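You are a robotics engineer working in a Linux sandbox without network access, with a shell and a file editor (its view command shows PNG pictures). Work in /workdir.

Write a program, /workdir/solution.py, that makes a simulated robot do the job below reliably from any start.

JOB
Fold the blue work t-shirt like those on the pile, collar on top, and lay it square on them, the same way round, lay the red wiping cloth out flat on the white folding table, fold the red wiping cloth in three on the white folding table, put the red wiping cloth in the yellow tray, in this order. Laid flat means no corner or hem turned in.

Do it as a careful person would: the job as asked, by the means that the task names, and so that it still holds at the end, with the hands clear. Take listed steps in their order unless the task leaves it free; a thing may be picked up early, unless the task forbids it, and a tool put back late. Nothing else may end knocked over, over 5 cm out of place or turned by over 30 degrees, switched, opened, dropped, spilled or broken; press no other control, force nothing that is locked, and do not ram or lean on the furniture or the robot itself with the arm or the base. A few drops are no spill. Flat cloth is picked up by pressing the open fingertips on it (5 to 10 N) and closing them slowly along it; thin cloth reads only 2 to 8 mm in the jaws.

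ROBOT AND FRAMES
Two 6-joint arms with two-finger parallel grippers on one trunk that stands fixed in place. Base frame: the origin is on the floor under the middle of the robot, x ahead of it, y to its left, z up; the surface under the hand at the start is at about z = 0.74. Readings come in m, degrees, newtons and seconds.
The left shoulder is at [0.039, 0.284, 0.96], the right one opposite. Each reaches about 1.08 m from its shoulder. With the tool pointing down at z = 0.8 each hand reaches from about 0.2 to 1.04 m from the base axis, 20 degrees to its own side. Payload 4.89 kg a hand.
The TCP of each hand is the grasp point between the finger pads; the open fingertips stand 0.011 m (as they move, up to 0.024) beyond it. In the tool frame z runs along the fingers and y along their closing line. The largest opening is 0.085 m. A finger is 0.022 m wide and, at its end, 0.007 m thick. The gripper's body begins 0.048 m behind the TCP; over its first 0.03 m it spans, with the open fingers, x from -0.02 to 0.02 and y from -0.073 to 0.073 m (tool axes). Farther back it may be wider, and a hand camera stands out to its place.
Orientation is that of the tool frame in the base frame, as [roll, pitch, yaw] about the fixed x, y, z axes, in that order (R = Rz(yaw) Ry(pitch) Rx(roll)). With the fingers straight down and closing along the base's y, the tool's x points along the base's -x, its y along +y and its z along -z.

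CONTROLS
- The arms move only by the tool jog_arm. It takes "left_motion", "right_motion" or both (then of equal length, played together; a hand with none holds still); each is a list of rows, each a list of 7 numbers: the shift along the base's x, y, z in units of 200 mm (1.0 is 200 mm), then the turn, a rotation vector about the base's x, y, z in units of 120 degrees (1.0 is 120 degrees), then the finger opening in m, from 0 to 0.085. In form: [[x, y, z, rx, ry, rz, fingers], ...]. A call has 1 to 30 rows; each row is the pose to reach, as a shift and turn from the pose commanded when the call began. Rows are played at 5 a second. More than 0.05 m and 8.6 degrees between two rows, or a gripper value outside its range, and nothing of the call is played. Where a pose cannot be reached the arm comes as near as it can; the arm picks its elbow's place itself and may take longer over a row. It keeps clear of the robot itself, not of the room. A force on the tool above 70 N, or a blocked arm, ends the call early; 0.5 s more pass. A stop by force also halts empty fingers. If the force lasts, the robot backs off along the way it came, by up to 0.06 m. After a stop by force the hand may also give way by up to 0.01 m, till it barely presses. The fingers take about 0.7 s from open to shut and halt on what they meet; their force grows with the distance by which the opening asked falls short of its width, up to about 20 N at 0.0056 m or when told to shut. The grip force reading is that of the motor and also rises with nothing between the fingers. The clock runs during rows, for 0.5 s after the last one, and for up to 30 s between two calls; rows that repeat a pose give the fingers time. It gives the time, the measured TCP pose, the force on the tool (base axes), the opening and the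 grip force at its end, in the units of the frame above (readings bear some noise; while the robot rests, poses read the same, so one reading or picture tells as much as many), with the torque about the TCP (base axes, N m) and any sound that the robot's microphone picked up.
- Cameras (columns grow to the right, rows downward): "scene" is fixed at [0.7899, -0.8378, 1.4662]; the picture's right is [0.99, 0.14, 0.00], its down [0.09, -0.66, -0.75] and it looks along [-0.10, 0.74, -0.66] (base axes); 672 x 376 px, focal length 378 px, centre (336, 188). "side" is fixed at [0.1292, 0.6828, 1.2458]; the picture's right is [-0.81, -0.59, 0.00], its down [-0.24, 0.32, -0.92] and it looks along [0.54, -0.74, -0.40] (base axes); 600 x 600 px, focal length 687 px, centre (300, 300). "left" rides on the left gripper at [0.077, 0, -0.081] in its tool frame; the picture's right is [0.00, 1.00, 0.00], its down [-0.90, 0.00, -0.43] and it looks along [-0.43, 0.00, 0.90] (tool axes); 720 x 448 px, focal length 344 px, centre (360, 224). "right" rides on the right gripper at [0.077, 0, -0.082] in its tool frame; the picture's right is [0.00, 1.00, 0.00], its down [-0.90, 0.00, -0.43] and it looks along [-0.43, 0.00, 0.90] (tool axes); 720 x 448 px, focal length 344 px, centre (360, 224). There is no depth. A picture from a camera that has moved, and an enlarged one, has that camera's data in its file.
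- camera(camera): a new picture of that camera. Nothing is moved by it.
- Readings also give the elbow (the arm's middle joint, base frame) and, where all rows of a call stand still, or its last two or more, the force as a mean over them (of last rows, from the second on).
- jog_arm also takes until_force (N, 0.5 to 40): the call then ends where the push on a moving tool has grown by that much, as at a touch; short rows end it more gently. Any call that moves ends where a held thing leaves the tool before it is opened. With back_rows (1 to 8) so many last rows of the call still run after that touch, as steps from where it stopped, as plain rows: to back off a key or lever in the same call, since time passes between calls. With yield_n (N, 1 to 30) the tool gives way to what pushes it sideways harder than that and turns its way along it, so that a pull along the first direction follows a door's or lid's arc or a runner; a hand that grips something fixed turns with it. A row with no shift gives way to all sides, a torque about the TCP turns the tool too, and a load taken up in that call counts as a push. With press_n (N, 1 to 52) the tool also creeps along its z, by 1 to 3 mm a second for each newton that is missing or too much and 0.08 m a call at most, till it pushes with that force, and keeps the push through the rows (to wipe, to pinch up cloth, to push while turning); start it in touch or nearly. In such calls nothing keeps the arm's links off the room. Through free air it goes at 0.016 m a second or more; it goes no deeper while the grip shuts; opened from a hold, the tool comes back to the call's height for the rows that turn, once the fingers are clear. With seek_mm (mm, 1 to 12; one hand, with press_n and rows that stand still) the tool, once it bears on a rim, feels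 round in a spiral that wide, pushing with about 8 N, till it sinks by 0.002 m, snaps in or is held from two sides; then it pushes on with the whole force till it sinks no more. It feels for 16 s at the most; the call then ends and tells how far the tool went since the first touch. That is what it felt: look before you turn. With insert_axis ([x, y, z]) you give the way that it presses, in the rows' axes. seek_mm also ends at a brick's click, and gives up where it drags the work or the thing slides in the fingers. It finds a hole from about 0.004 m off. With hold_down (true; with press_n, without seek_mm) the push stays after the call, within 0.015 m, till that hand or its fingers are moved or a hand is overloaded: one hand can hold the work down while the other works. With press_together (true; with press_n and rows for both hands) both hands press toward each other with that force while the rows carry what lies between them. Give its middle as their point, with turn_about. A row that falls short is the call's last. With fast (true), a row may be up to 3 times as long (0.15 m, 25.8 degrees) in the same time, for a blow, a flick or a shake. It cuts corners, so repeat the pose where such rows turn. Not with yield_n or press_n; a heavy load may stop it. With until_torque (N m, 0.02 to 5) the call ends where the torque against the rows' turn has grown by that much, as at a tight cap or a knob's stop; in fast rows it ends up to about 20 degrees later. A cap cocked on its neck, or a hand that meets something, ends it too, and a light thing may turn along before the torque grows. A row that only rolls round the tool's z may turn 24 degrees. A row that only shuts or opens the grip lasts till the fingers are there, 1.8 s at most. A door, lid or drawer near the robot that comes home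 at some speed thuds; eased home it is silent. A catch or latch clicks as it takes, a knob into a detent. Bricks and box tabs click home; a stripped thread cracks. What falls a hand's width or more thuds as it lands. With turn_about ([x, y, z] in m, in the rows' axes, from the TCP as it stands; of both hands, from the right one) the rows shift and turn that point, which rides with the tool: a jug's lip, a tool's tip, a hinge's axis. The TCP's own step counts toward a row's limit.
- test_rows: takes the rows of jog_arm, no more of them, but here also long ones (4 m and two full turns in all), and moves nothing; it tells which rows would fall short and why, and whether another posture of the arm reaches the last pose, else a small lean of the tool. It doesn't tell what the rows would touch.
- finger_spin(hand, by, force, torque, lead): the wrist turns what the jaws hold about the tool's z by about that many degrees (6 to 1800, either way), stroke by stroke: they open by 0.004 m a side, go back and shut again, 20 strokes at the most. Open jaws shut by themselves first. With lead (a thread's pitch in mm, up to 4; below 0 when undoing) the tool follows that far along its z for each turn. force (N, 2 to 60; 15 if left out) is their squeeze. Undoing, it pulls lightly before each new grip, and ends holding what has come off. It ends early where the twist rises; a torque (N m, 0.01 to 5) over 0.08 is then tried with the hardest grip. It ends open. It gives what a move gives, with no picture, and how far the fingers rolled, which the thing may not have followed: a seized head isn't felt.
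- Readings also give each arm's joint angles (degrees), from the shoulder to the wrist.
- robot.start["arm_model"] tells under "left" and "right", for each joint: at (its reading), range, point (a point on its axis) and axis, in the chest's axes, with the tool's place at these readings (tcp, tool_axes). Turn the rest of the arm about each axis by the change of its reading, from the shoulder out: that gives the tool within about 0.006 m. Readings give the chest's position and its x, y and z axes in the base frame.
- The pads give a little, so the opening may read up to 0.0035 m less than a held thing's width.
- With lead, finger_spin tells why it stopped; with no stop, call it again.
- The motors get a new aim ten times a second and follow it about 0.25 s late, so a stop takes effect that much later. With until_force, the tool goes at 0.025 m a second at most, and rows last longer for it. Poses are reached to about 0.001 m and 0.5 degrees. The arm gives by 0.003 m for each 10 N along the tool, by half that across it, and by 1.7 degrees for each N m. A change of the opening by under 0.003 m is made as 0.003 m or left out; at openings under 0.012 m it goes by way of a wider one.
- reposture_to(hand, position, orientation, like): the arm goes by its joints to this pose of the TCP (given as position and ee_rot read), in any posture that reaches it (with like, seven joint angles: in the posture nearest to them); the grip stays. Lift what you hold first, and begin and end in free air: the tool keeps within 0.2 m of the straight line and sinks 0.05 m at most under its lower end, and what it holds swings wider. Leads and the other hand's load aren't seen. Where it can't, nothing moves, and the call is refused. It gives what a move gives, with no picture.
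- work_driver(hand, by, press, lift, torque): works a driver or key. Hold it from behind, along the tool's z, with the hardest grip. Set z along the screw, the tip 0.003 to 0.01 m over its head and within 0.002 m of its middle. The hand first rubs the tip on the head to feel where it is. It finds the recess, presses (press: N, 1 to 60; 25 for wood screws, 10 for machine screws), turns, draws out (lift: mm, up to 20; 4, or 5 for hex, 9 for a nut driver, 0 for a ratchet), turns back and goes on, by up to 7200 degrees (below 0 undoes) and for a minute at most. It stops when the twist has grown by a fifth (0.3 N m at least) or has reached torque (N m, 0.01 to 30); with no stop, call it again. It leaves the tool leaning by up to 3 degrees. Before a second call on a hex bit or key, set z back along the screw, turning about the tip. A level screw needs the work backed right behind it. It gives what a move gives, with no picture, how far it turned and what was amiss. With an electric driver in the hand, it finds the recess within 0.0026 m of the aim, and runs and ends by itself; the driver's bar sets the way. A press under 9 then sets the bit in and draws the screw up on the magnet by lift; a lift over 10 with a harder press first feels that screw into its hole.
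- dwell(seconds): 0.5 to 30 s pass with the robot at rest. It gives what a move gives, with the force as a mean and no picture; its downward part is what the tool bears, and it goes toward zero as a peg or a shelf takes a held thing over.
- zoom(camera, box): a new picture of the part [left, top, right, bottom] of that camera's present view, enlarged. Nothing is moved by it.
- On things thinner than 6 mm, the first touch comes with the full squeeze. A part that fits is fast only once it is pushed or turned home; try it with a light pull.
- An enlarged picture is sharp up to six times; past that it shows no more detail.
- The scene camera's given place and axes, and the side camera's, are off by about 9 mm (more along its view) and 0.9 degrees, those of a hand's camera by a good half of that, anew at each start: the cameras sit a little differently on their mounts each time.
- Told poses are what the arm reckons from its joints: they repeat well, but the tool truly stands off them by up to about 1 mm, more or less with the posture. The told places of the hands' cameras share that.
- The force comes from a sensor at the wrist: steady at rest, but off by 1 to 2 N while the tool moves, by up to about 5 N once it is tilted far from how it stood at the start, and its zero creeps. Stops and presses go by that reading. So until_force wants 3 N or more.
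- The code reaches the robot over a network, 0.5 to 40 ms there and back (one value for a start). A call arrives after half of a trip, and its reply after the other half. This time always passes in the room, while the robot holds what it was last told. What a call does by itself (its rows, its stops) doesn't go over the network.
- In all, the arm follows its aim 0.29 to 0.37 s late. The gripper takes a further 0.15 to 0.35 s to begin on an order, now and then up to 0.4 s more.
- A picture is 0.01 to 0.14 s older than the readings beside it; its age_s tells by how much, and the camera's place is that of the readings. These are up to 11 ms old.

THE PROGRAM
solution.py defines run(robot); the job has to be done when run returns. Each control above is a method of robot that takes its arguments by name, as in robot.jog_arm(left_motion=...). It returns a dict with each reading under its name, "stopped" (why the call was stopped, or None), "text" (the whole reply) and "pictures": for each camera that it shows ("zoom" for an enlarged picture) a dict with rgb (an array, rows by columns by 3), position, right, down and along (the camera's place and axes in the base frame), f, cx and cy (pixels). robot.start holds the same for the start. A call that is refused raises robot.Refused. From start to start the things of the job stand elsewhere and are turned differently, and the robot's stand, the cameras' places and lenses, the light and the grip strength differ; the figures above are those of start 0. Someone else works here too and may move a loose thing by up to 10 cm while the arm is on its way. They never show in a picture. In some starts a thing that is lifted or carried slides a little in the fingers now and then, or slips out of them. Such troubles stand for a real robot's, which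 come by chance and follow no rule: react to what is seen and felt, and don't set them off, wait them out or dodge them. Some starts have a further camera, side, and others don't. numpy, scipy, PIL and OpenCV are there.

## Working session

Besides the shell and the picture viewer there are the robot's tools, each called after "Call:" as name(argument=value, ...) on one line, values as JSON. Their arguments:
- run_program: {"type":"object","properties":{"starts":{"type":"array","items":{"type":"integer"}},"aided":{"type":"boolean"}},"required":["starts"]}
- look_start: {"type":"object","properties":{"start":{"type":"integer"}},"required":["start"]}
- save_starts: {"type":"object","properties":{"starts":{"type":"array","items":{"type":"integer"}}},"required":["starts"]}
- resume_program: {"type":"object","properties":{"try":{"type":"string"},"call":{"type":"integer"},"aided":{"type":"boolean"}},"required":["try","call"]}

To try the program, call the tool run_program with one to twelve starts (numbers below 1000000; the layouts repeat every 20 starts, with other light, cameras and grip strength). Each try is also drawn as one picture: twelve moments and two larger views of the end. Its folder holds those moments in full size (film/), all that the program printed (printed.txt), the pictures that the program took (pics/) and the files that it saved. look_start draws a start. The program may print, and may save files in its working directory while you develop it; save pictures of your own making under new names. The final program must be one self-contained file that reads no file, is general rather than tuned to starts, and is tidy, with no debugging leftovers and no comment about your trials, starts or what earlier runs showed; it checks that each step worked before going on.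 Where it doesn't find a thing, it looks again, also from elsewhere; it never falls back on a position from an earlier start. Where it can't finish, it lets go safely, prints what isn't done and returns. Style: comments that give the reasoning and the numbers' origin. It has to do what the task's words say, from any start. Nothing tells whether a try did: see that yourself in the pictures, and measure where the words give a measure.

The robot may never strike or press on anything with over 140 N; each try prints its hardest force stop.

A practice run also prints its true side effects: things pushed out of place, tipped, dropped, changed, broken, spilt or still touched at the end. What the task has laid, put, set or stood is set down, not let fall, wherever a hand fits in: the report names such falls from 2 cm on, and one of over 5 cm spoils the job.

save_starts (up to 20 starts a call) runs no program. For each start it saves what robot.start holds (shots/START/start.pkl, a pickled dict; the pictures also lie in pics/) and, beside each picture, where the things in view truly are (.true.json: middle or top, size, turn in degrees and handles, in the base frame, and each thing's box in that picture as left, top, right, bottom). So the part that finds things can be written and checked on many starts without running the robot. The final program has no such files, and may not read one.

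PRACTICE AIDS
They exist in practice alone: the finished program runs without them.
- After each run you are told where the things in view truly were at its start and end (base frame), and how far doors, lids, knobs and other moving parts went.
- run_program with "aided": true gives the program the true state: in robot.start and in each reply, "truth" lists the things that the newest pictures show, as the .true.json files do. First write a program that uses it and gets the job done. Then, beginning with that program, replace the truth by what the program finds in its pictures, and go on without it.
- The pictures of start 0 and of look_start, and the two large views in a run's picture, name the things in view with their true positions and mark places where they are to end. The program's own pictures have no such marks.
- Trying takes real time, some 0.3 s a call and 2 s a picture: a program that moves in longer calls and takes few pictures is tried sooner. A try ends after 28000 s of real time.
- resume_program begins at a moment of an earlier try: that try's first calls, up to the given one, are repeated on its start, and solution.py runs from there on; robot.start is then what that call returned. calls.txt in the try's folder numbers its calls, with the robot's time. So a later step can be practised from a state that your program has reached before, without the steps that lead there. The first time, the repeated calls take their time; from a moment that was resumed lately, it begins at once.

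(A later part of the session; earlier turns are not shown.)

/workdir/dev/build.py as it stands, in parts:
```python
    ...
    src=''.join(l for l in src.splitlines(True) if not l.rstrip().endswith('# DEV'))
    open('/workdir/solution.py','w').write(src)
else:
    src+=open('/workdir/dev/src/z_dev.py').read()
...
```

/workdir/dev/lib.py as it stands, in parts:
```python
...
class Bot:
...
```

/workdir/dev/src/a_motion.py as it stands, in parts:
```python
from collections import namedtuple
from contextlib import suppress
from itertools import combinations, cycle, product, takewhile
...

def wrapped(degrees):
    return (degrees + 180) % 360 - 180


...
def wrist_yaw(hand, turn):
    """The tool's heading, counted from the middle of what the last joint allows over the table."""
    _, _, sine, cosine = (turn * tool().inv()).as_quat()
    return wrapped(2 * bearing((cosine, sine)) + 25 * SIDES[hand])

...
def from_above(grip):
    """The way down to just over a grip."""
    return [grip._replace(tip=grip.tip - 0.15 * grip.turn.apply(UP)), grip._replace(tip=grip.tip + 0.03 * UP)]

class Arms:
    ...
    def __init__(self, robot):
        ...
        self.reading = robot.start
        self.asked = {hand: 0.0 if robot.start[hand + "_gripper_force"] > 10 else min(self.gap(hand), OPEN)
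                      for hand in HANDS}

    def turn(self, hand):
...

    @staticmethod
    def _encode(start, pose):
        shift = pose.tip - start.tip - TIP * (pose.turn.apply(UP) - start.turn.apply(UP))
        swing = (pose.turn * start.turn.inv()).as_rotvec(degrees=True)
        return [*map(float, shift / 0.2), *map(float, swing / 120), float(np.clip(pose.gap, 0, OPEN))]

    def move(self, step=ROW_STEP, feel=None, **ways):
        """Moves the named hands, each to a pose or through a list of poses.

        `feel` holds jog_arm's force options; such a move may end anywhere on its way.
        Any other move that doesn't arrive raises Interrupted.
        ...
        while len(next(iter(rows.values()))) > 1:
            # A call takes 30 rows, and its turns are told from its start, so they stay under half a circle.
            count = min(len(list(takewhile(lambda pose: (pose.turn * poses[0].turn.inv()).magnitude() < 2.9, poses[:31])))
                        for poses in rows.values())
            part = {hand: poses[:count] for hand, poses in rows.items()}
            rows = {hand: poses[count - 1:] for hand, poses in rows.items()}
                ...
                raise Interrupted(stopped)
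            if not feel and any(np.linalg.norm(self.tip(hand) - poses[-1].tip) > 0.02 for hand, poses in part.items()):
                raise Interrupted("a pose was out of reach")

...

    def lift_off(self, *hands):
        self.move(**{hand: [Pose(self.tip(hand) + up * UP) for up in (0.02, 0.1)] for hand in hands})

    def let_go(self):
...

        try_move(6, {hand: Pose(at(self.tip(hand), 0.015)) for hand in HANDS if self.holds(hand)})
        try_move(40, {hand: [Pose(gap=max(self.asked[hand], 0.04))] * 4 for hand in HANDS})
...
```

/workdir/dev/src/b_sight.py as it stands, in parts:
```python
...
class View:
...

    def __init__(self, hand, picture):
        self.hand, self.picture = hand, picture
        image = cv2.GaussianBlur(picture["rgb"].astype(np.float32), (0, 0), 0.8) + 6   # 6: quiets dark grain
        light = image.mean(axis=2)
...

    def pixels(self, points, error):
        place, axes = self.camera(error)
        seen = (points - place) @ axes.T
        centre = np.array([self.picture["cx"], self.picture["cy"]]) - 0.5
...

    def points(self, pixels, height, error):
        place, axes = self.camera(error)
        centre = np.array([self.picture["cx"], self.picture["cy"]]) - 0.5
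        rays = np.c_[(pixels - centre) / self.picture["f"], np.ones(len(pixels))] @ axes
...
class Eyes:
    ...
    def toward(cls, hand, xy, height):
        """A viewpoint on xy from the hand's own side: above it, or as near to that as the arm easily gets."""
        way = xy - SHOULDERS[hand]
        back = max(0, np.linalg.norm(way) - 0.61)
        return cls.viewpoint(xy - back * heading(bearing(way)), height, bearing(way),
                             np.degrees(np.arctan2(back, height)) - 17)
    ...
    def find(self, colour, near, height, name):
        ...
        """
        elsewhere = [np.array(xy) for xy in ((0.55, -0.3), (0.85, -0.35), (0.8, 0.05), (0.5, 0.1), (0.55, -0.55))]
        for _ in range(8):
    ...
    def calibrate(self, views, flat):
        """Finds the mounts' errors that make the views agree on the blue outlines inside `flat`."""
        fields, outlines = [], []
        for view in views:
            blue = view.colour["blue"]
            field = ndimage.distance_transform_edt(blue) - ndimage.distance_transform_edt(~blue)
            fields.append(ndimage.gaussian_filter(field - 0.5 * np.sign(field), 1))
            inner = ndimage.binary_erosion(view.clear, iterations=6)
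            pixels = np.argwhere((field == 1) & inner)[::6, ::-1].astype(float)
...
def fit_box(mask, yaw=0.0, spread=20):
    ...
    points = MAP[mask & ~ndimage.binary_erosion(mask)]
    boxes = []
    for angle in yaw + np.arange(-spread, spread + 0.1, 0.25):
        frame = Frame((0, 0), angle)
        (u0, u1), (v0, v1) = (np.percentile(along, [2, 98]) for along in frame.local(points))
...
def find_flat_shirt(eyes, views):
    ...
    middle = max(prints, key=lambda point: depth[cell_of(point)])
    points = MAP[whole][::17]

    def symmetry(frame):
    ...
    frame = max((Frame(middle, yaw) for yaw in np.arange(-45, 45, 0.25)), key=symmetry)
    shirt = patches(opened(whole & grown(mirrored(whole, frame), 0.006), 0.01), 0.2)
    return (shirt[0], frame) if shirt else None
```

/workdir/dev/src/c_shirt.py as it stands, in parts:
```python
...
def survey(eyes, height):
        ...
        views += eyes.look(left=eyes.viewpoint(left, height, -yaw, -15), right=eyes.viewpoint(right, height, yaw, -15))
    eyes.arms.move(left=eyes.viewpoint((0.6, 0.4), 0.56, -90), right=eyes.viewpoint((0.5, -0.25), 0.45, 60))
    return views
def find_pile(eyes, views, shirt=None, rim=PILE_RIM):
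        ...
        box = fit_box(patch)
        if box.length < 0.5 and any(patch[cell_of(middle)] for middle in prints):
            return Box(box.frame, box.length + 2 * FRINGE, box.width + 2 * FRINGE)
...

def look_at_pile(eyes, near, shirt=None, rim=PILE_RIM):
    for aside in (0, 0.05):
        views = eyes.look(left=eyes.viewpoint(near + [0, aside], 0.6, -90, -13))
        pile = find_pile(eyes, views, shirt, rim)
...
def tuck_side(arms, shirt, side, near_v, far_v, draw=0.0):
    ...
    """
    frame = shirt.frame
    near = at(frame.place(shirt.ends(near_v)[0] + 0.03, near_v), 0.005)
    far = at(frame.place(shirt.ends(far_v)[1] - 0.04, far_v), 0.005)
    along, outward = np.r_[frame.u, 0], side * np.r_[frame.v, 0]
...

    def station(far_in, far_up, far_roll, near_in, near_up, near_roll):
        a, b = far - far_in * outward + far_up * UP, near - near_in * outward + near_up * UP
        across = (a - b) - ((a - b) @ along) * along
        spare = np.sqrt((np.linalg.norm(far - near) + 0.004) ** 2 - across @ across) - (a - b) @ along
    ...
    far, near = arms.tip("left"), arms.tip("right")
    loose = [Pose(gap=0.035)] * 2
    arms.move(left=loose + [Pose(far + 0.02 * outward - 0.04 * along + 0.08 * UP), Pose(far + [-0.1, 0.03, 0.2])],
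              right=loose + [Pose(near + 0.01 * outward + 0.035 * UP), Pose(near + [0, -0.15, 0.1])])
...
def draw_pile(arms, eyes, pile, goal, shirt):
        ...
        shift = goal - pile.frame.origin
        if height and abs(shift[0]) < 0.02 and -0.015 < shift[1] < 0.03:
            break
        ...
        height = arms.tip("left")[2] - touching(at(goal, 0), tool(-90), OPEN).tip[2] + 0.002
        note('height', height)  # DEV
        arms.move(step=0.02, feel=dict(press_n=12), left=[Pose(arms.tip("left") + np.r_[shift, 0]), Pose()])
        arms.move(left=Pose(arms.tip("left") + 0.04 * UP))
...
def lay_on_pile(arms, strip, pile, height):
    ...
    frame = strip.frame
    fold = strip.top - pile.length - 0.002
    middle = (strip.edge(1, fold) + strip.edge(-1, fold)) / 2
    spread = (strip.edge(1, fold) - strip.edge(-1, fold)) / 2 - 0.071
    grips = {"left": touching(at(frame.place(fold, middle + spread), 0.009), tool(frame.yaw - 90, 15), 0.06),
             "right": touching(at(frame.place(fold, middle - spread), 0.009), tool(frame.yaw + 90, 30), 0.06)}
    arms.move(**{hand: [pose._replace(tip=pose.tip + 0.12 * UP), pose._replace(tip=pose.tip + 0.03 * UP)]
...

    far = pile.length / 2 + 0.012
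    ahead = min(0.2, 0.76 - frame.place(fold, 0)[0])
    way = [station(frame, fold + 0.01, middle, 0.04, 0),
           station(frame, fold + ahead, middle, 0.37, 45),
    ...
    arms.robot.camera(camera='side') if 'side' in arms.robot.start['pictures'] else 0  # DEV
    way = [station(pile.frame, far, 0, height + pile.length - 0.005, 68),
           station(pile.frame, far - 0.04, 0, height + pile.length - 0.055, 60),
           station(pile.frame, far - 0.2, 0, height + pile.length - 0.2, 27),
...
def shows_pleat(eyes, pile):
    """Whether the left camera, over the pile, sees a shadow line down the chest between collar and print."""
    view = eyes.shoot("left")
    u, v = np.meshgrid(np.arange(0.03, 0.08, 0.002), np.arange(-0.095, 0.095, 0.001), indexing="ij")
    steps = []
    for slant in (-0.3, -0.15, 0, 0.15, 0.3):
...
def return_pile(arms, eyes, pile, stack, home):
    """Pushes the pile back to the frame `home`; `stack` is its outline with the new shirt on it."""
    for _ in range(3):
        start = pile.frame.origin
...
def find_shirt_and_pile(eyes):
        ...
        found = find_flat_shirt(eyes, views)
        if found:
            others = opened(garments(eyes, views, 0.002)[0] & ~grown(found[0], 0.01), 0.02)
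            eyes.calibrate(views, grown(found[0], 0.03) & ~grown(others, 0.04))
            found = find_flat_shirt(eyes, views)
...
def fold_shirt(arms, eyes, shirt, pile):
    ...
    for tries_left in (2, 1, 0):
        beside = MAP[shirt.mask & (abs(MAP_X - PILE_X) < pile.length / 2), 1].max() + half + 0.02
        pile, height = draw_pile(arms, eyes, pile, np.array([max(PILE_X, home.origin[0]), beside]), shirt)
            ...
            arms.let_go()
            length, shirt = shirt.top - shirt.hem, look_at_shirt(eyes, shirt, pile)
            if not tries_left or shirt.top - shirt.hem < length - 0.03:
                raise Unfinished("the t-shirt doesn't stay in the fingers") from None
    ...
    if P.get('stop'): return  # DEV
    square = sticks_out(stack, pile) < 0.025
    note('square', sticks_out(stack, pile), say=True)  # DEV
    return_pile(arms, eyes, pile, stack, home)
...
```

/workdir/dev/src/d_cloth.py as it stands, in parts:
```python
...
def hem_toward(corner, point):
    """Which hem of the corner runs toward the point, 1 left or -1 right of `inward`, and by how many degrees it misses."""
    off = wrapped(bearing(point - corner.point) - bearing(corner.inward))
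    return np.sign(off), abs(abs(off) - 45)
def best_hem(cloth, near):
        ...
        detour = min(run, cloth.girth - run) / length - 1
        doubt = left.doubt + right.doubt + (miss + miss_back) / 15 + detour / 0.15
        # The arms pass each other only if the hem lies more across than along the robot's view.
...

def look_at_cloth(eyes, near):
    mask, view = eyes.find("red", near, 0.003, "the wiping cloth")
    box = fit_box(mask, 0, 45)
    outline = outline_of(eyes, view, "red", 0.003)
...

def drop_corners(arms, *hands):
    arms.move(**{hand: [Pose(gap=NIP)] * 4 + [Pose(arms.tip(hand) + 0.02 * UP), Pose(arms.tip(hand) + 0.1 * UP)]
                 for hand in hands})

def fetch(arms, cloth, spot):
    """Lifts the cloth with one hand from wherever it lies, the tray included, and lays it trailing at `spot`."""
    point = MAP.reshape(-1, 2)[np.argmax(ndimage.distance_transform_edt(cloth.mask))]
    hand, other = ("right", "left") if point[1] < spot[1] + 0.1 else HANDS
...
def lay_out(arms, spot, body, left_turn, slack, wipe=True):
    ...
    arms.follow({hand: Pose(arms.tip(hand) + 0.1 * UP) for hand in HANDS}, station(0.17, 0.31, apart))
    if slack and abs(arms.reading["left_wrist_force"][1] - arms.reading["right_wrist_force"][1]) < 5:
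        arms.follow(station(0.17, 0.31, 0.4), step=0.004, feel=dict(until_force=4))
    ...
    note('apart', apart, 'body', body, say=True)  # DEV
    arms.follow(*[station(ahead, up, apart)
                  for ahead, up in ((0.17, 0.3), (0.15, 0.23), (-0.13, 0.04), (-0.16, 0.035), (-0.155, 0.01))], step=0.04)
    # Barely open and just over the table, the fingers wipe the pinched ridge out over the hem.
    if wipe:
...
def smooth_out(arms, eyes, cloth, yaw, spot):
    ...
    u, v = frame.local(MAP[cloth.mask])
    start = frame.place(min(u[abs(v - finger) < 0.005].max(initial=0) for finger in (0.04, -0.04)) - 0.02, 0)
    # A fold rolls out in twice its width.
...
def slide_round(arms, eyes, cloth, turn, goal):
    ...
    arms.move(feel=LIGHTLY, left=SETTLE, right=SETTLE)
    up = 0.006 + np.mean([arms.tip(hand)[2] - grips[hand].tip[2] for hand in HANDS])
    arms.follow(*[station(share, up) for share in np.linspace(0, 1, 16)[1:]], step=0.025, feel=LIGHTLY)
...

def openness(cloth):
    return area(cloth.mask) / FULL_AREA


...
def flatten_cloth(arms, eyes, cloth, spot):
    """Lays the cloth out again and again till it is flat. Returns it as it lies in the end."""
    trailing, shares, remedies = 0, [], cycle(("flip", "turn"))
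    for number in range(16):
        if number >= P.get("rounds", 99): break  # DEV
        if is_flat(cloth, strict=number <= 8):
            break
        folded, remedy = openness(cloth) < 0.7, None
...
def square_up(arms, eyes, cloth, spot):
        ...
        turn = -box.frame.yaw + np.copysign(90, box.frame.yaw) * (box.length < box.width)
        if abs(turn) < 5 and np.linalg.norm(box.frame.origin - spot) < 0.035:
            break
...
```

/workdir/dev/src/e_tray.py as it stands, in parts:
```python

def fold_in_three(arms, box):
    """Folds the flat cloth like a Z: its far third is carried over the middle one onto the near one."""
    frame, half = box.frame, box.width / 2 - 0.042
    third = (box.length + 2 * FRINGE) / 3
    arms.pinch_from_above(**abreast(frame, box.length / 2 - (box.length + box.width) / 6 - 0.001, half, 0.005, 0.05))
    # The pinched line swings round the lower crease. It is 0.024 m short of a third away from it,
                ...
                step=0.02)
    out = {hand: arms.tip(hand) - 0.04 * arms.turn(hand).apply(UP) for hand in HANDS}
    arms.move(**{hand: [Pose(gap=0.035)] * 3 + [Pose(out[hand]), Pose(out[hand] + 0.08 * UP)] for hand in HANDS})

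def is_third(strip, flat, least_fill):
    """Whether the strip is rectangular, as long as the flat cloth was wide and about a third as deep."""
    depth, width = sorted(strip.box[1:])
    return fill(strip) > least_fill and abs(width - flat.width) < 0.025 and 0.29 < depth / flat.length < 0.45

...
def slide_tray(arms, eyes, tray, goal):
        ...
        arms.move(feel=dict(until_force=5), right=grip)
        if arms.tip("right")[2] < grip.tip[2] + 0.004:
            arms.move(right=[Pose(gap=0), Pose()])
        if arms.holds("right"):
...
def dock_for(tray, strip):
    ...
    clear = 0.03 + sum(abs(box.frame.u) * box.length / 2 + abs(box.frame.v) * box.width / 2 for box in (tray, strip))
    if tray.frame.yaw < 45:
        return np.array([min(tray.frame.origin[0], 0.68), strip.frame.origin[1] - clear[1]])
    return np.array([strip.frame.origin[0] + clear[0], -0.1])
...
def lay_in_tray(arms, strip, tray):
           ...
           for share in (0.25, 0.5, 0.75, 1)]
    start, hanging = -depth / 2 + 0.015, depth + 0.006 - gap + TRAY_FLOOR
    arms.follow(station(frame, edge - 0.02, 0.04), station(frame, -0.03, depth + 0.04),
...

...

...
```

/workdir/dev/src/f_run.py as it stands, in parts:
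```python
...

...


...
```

```bash
cd /workdir/dev; python3 - <<'EOF'
import re
def edit(path, *pairs):
    s = open(path).read()
    for a, b in pairs:
        assert s.count(a) == 1, (path, s.count(a), a)
        s = s.replace(a, b)
    open(path, 'w').write(s)

edit('src/a_motion.py',
('from collections import namedtuple\n', '''"""Folds a t-shirt onto its pile; lays a wiping cloth flat, folds it in three and puts it in a tray.

Things are found by their colours in pictures of the hand cameras, which are projected on a map of the table.
The fixed cameras aren't used: they stand far off, look at a slant and are known less exactly.

Shirt: both sides are folded under to the pile's width. The strip is lifted one pile's length below the
collar, so that it hangs doubled, and is laid on the pile collar first. The pile is slid within both hands'
reach for that, and back afterwards.

Cloth: it is lifted by two corners and laid out trailing, hem after hem, till a picture shows its whole area and
four clean corners. Then it is folded like a Z and carried by both hands into the tray, which is likewise slid
near and back. Cloth never falls twice alike, so a picture follows every step and decides the next.

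Lengths are in m, angles in degrees and forces in N. Heights count from the table top. "Far" and "near", "left"
and "right" are as the robot sees them.
"""
from collections import namedtuple
'''),
('''def wrapped(degrees):
''', '''def wrapped(degrees):
'''),
('''    """The tool's heading, counted from the middle of what the last joint allows over the table."""
''', '''    """The tool's heading, counted from the middle of what the last joint allows over the table."""
    # That middle follows the arm, which points about 25 degrees inward from its shoulder to the work.
'''),
('''    """The way down to just over a grip."""
''', '''    """The way down to just over a grip: along the fingers, from higher than anything on the table stands."""
'''),
('''        self.asked = {hand: 0.0 if robot.start[hand + "_gripper_force"] > 10 else min(self.gap(hand), OPEN)
                      for hand in HANDS}
''', '''        self.asked = {hand: min(self.gap(hand), OPEN) for hand in HANDS}   # the openings last ordered
        self.asked.update({hand: 0.0 for hand in HANDS if robot.start[hand + "_gripper_force"] > 10})  # DEV
'''),
('''    @staticmethod
    def _encode(start, pose):
''', '''    @staticmethod
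    def _one_call(poses):
        """How many of the poses, the present one included, go into one call."""
        # A call takes 30 rows, and its turns are told from its start, so they stay under half a circle.
        return len(list(takewhile(lambda pose: (pose.turn * poses[0].turn.inv()).magnitude() < 2.9, poses[:31])))

    @staticmethod
    def _encode(start, pose):
        """A row of jog_arm: the TCP's shift in units of 0.2 m, the turn in units of 120 degrees, the opening."""
'''),
('''            # A call takes 30 rows, and its turns are told from its start, so they stay under half a circle.
            count = min(len(list(takewhile(lambda pose: (pose.turn * poses[0].turn.inv()).magnitude() < 2.9, poses[:31])))
                        for poses in rows.values())
''', '''            count = min(map(self._one_call, rows.values()))
'''),
('''            if not feel and any(np.linalg.norm(self.tip(hand) - poses[-1].tip) > 0.02 for hand, poses in part.items()):
''', '''            # Poses are reached to 1 mm, and the arm gives by a few more where it presses.
            if not feel and any(np.linalg.norm(self.tip(hand) - poses[-1].tip) > 0.02 for hand, poses in part.items()):
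'''),
('''    def lift_off(self, *hands):
''', '''    def lift_off(self, *hands):
        """Raises the hands straight up, gently at first, so that the cloth under them stays."""
'''),
('''        try_move(6, {hand: Pose(at''', '''        # Down till the cloth bears; open; then up and toward the shoulders, where there is reach to spare.
        try_move(6, {hand: Pose(at'''),
)

edit('src/b_sight.py',
('''    def __init__(self, hand, picture):
        self.hand, self.picture = hand, picture
''', '''    def __init__(self, hand, picture):
        self.hand, self.picture = hand, picture
'''),
('''    def pixels(self, points, error):
''', '''    def pixels(self, points, error):
        """Column and row at which points of the base frame show."""
'''),
('''    def points(self, pixels, height, error):
''', '''    def points(self, pixels, height, error):
        """Where the pixels' rays meet the level plane at this height."""
'''),
('''        way = xy - SHOULDERS[hand]
        back = max(0, np.linalg.norm(way) - 0.61)
''', '''        way = xy - SHOULDERS[hand]
        back = max(0, np.linalg.norm(way) - 0.61)   # half a metre up, the hand doesn't get much farther out
'''),
('''        elsewhere = [np.array(xy) for xy in''', '''        # From 0.54 m a picture covers about 0.5 by 1 m, so these five take in all that the hand reaches.
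        elsewhere = [np.array(xy) for xy in'''),
('''        """Finds the mounts' errors that make the views agree on the blue outlines inside `flat`."""
        fields, outlines = [], []
''', '''        """Finds the mounts' errors that make the views agree on the blue outlines inside `flat`.

        Outline pixels of each view are carried over the table into the others, where a field of signed
        distances tells by how many pixels they miss the outline.
        """
        fields, outlines = [], []
'''),
('''    boxes = []
    for angle''', '''    boxes = []
    # Percentiles, so that a stray thread of cells doesn't count.
    for angle'''),
('''    points = MAP[whole][::17]
''', '''    points = MAP[whole][::17]   # a sample is enough to compare angles
'''),
('''    shirt = patches(opened(whole & grown(mirrored(whole, frame), 0.006), 0.01), 0.2)
''', '''    # A spread t-shirt covers over 0.3 square metres, a folded one about 0.1.
    shirt = patches(opened(whole & grown(mirrored(whole, frame), 0.006), 0.01), 0.2)
'''),
)

edit('src/c_shirt.py',
('''    eyes.arms.move(left=eyes.viewpoint((0.6, 0.4), 0.56, -90)''', '''    # Both wrists unwind again before the work.
    eyes.arms.move(left=eyes.viewpoint((0.6, 0.4), 0.56, -90)'''),
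('''        if box.length < 0.5 and any(''', '''        # A folded shirt is under 0.5 m long, a spread one isn't.
        if box.length < 0.5 and any('''),
('''def look_at_pile(eyes, near, shirt=None, rim=PILE_RIM):
''', '''def look_at_pile(eyes, near, shirt=None, rim=PILE_RIM):
    """The pile's rectangle from straight above, where its height doesn't shift it; else from a little aside."""
'''),
('''    frame = shirt.frame
    near = at(''', '''    frame = shirt.frame
    # A few cm in from hem and shoulder, both fingers stand wholly on the cloth.
    near = at('''),
('''    def station(far_in, far_up, far_roll, near_in, near_up, near_roll):
''', '''    def station(far_in, far_up, far_roll, near_in, near_up, near_roll):
        """Both hands moved inward and up, with the line between them kept taut by 4 mm of stretch."""
'''),
('''    loose = [Pose(gap=0.035)] * 2
''', '''    # The fingers open just enough to free the crease, and leave it outward and up.
    loose = [Pose(gap=0.035)] * 2
'''),
('''        if height and abs(shift[0])''', '''        # It may fall short on the side away from the shirt, but not come nearer to it.
        if height and abs(shift[0])'''),
('''        note('height', height)  # DEV
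''', '''        note('height', height)  # DEV
'''),
('''    fold = strip.top - pile.length - 0.002
    middle = (strip.edge(1, fold) + strip.edge(-1, fold)) / 2
    spread = (strip.edge(1, fold) - strip.edge(-1, fold)) / 2 - 0.071
''', '''    fold = strip.top - pile.length - 0.002
    middle = (strip.edge(1, fold) + strip.edge(-1, fold)) / 2
    # Each hand holds the middle of its half of the line, where the flaps lie beneath: so it gets all layers.
    spread = (strip.edge(1, fold) - strip.edge(-1, fold)) / 2 - 0.071
'''),
('''    far = pile.length / 2 + 0.012
    ahead = min(0.2, 0.76 - frame.place(fold, 0)[0])
''', '''    # The hands rise toward the collar, as far as they reach, so that its half isn't dragged into pleats.
    far = pile.length / 2 + 0.012
    ahead = min(0.2, 0.76 - frame.place(fold, 0)[0])
'''),
('''    way = [station(pile.frame, far, 0, height + pile.length - 0.005, 68),
''', '''    # The collar touches down at the pile's far edge; then the hands come back as far as they sink.
    way = [station(pile.frame, far, 0, height + pile.length - 0.005, 68),
'''),
('''    view = eyes.shoot("left")
    u, v = np.meshgrid(''', '''    view = eyes.shoot("left")
    # The band from 0.03 to 0.08 m beyond the middle is plain cloth; a pleat may cross it at a slant.
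    u, v = np.meshgrid('''),
('''    """Pushes the pile back to the frame `home`; `stack` is its outline with the new shirt on it."""
''', '''    """Pushes the pile back to the frame `home`, to half of the 5 cm allowed.

    `stack` is its outline with the new shirt on it; the pile moves as that outline does.
    """
'''),
('''        if found:
            others =''', '''        if found:
            # Only the spread shirt's outline lies in the table's plane: the pile's is left out.
            others ='''),
('''        beside = MAP[shirt.mask''', '''        # 0.02 m from the strip's left edge, the pile is as near to the right hand as it can come.
        beside = MAP[shirt.mask'''),
('''            length, shirt = shirt.top - shirt.hem, look_at_shirt(eyes, shirt, pile)
''', '''            # Only a strip that still lies at its full length can be taken again.
            length, shirt = shirt.top - shirt.hem, look_at_shirt(eyes, shirt, pile)
'''),
('''    square = sticks_out(stack, pile) < 0.025
''', '''    square = sticks_out(stack, pile) < 0.025   # what a neat fold may be off by
'''),
)

edit('src/d_cloth.py',
('''    """Which hem of the corner runs toward the point, 1 left or -1 right of `inward`, and by how many degrees it misses."""
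''', '''    """Which of the corner's hems runs toward the point, 1 left or -1 right of `inward`, and its miss in degrees."""
'''),
('''        doubt = left.doubt + right.doubt + (miss''', '''        # Each term is 1 for a fault that a true hem lying in gentle waves may still show.
        doubt = left.doubt + right.doubt + (miss'''),
('''def look_at_cloth(eyes, near):
''', '''def look_at_cloth(eyes, near):
    """The wiping cloth as it lies now; corners within a finger's room of tray or pile are left out."""
'''),
('''def drop_corners(arms, *hands):
''', '''def drop_corners(arms, *hands):
    """Opens the hands just over the table, and lifts them once the fingers have had their time."""
'''),
('''    point = MAP.reshape(-1, 2)[np.argmax(''', '''    # The point farthest from the outline is surely cloth, and is clear of a tray's walls.
    point = MAP.reshape(-1, 2)[np.argmax('''),
('''    if slack and abs(arms.reading''', '''    # A taut hem pulls the wrists toward each other by more than their readings drift.
    if slack and abs(arms.reading'''),
('''    arms.follow(*[station(ahead, up, apart)
                  for ahead, up in ((0.17, 0.3), (0.15, 0.23), (-0.13, 0.04), (-0.16, 0.035), (-0.155, 0.01))], step=0.04)
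''', '''    # The free hem touches down; then the hands come back farther than they sink, which draws it out straight.
    way = ((0.17, 0.3), (0.15, 0.23), (-0.13, 0.04), (-0.16, 0.035), (-0.155, 0.01))
    arms.follow(*[station(ahead, up, apart) for ahead, up in way], step=0.04)
'''),
('''    start = frame.place(min(u[abs''', '''    # The open fingertips are 0.08 m apart; both are to stand 0.02 m or more inside the edge.
    start = frame.place(min(u[abs'''),
('''    up = 0.006 + np.mean([''', '''    # The way is laid at the height at which the fingertips met the cloth.
    up = 0.006 + np.mean(['''),
('''def openness(cloth):
''', '''def openness(cloth):
    """The share of its full area that the cloth shows."""
'''),
('''    """Lays the cloth out again and again till it is flat. Returns it as it lies in the end."""
''', '''    """Lays the cloth out again and again till it is flat. Returns it as it lies in the end.

    A lay opens the trailing hem for sure, but can't open a fold that is caught in a grip.
    """
'''),
('''        if is_flat(cloth, strict=number <= 8):
''', '''        # What so many lays haven't changed is a crease's rounding, not a corner turned in.
        if is_flat(cloth, strict=number <= 8):
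'''),
('''        if abs(turn) < 5 and np''', '''        if abs(turn) < 5 and np'''),
)

edit('src/e_tray.py',
('''

def fold_in_three(arms, box):
''', '''

# ---------------------------------------------------------------------------- folding it and putting it away

def fold_in_three(arms, box):
'''),
('''    arms.pinch_from_above(**abreast(frame, box.length / 2 - (box.length''', '''    # The upper crease is pinched a little less than a third from the far hem: the ridge takes up the rest.
    arms.pinch_from_above(**abreast(frame, box.length / 2 - (box.length'''),
('''    out = {hand: arms.tip(hand) - 0.04''', '''    # The fingers leave along their own line, so as not to lift the crease.
    out = {hand: arms.tip(hand) - 0.04'''),
('''def is_third(strip, flat, least_fill):
    """Whether the strip is rectangular, as long as the flat cloth was wide and about a third as deep."""
    depth, width = sorted(strip.box[1:])
    return fill(strip) > least_fill and''', '''def is_third(strip, flat):
    """Whether the strip is rectangular, as long as the flat cloth was wide and about a third as deep."""
    depth, width = sorted(strip.box[1:])
    # The depth's limits lie halfway to a cloth folded in four and, less a margin, to one folded in two.
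    return fill(strip) > 0.88 and'''),
('''        if arms.tip("right")[2] < grip.tip[2] + 0.004:
''', '''        if arms.tip("right")[2] < grip.tip[2] + 0.004:   # else a finger has landed on the rim
'''),
('''    if tray.frame.yaw < 45:
        return np.array([min(''', '''    # Side by side the hands reach 0.68 m ahead on the right, and farthest a little right of the middle.
    if tray.frame.yaw < 45:
        return np.array([min('''),
('''    start, hanging = -depth''', '''    # It is carried 0.02 m clear of the rim, and its lower edge is set down where it is to stay.
    start, hanging = -depth'''),
('''def is_inside(cloth, tray):
''', '''def is_inside(cloth, tray):
    """Whether all of the cloth lies within the tray's rim."""
'''),
('is_third(cloth, flat, 0.88)', 'is_third(cloth, flat)'),
('is_third(cloth, flat, 0.78)', 'is_third(cloth, flat)'),
('''            if tries_left and openness(cloth) < 0.94:
''', '''            if tries_left and openness(cloth) < 0.94:   # a hem has turned in on the way
'''),
)

edit('src/f_run.py',
('''def first_guess(eyes, views, colour, otherwise):
''', '''def first_guess(eyes, views, colour, otherwise):
    """Where to look first for a thing of this colour: where the survey showed it."""
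'''),
('''def run(robot):
''', '''def run(robot):
    """Does the steps in their order and prints those that it couldn't do."""
'''),
('''        tidy_cloth(arms, eyes, first_guess(eyes, views, "red", spot), first_guess(eyes, views, "yellow", spot), spot, done)
''', '''        cloth_near, tray_near = (first_guess(eyes, views, colour, spot) for colour in ("red", "yellow"))
        tidy_cloth(arms, eyes, cloth_near, tray_near, spot, done)
'''),
)
EOF
python3 build.py final; awk 'length>120{print FNR": "length": "$0}' ../solution.py; grep -n 'note(\|trace(\|tell(\|P\.get\|P\[' ../solution.py; python3 - <<'EOF'
import ast,builtins
src=open('/workdir/solution.py').read(); t=ast.parse(src)
names=[n.id for n in ast.walk(t) if isinstance(n,ast.Name) and isinstance(n.ctx,ast.Load)]+[n.attr for n in ast.walk(t) if isinstance(n,ast.Attribute)]
defs=[n.name for n in ast.walk(t) if isinstance(n,(ast.FunctionDef,ast.ClassDef))]+[n.id for n in ast.walk(t) if isinstance(n,ast.Name) and isinstance(n.ctx,ast.Store)]+[a.asname or a.name for n in ast.walk(t) if isinstance(n,(ast.Import,ast.ImportFrom)) for a in n.names]+[a.arg for n in ast.walk(t) if isinstance(n,ast.arguments) for a in n.args]
print('unused',sorted(set(d for d in defs if d not in names)))
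# per function unused locals/args
for f in ast.walk(t):
    if isinstance(f,ast.FunctionDef):
        ld={n.id for n in ast.walk(f) if isinstance(n,ast.Name) and isinstance(n.ctx,ast.Load)}
        st={n.id for n in ast.walk(f) if isinstance(n,ast.Name) and isinstance(n.ctx,ast.Store)}|{a.arg for a in f.args.args}
        for h in ast.walk(f):
            if isinstance(h,ast.ExceptHandler) and h.name: st.add(h.name)
        u=st-ld-{'_','self','cls'}
        if u: print(f.name,u)
EOF
```

```text
303:    cells = np.round((np.asarray(points)[..., :2] - MAP[0, 0]) / CELL).astype(int)
409:                middle = MAP[patch].mean(axis=0)
460:    points = MAP[mask & ~ndimage.binary_erosion(mask)]
475:    prints = [MAP[patch].mean(axis=0) for patch in patches(ndimage.binary_fill_holes(yellow & whole), 0.001)]
497:    points = MAP[whole][::17]   # a sample is enough to compare angles
560:        self.u, self.v = frame.local(MAP[mask])
825:        beside = MAP[shirt.mask & (abs(MAP_X - PILE_X) < pile.length / 2), 1].max() + half + 0.02
1073:    frame = Frame(MAP[cloth.mask].mean(axis=0), yaw)
1074:    u, v = frame.local(MAP[cloth.mask])
1079:    shift = next((shift for shift in shifts if not cloth.blocked[cell_of(MAP[cloth.mask] + shift)].any()), None)
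1113:    middle = MAP[cloth.mask].mean(axis=0)
1335:    u, v = tray.frame.local(MAP[cloth.mask])
1391:    return MAP[found[0]].mean(axis=0) if found else otherwise
unused ['_', '__init__']
fold_side {'trouble'}
look_and_smooth {'trouble'}
fold_shirt {'trouble'}
flatten_cloth {'trouble'}
put_in_tray {'trouble'}
tidy_cloth {'trouble'}
```

```bash
cd /workdir/dev; python3 - <<'EOF'
def edit(path, *pairs):
    s = open(path).read()
    for a, b in pairs:
        assert s.count(a) == 1, (path, s.count(a), a)
        s = s.replace(a, b)
    open(path, 'w').write(s)
edit('src/e_tray.py',
("    # The depth's limits lie halfway to a cloth folded in four and, less a margin, to one folded in two.\n",
 "    # The depth's limits tell it from a cloth folded in four (0.25) or in two (0.5); a rumpled strip fills less.\n"),
("    # Side by side the hands reach 0.68 m ahead on the right, and farthest a little right of the middle.\n",
 "    # The left hand's reach sets the limits: 0.68 m ahead beside the strip, 0.1 m right of the middle beyond it.\n"))
edit('src/c_shirt.py',
("    # The hands rise toward the collar, as far as they reach, so that its half isn't dragged into pleats.\n",
 "    # The hands rise toward the collar as far as they reach, then cross to the pile with the shirt hanging free.\n"))
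edit('build.py', ("    open('/workdir/solution.py','w').write(src)\nelse", "    src=src.replace('except Interrupted as trouble:','except Interrupted:')\n    open('/workdir/solution.py','w').write(src)\nelse"))
EOF
python3 build.py final; python3 -c "import ast;ast.parse(open('/workdir/solution.py').read())"; cp ../solution.py final_candidate1.py; python3 build.py dev
```

```text
(no output)
```

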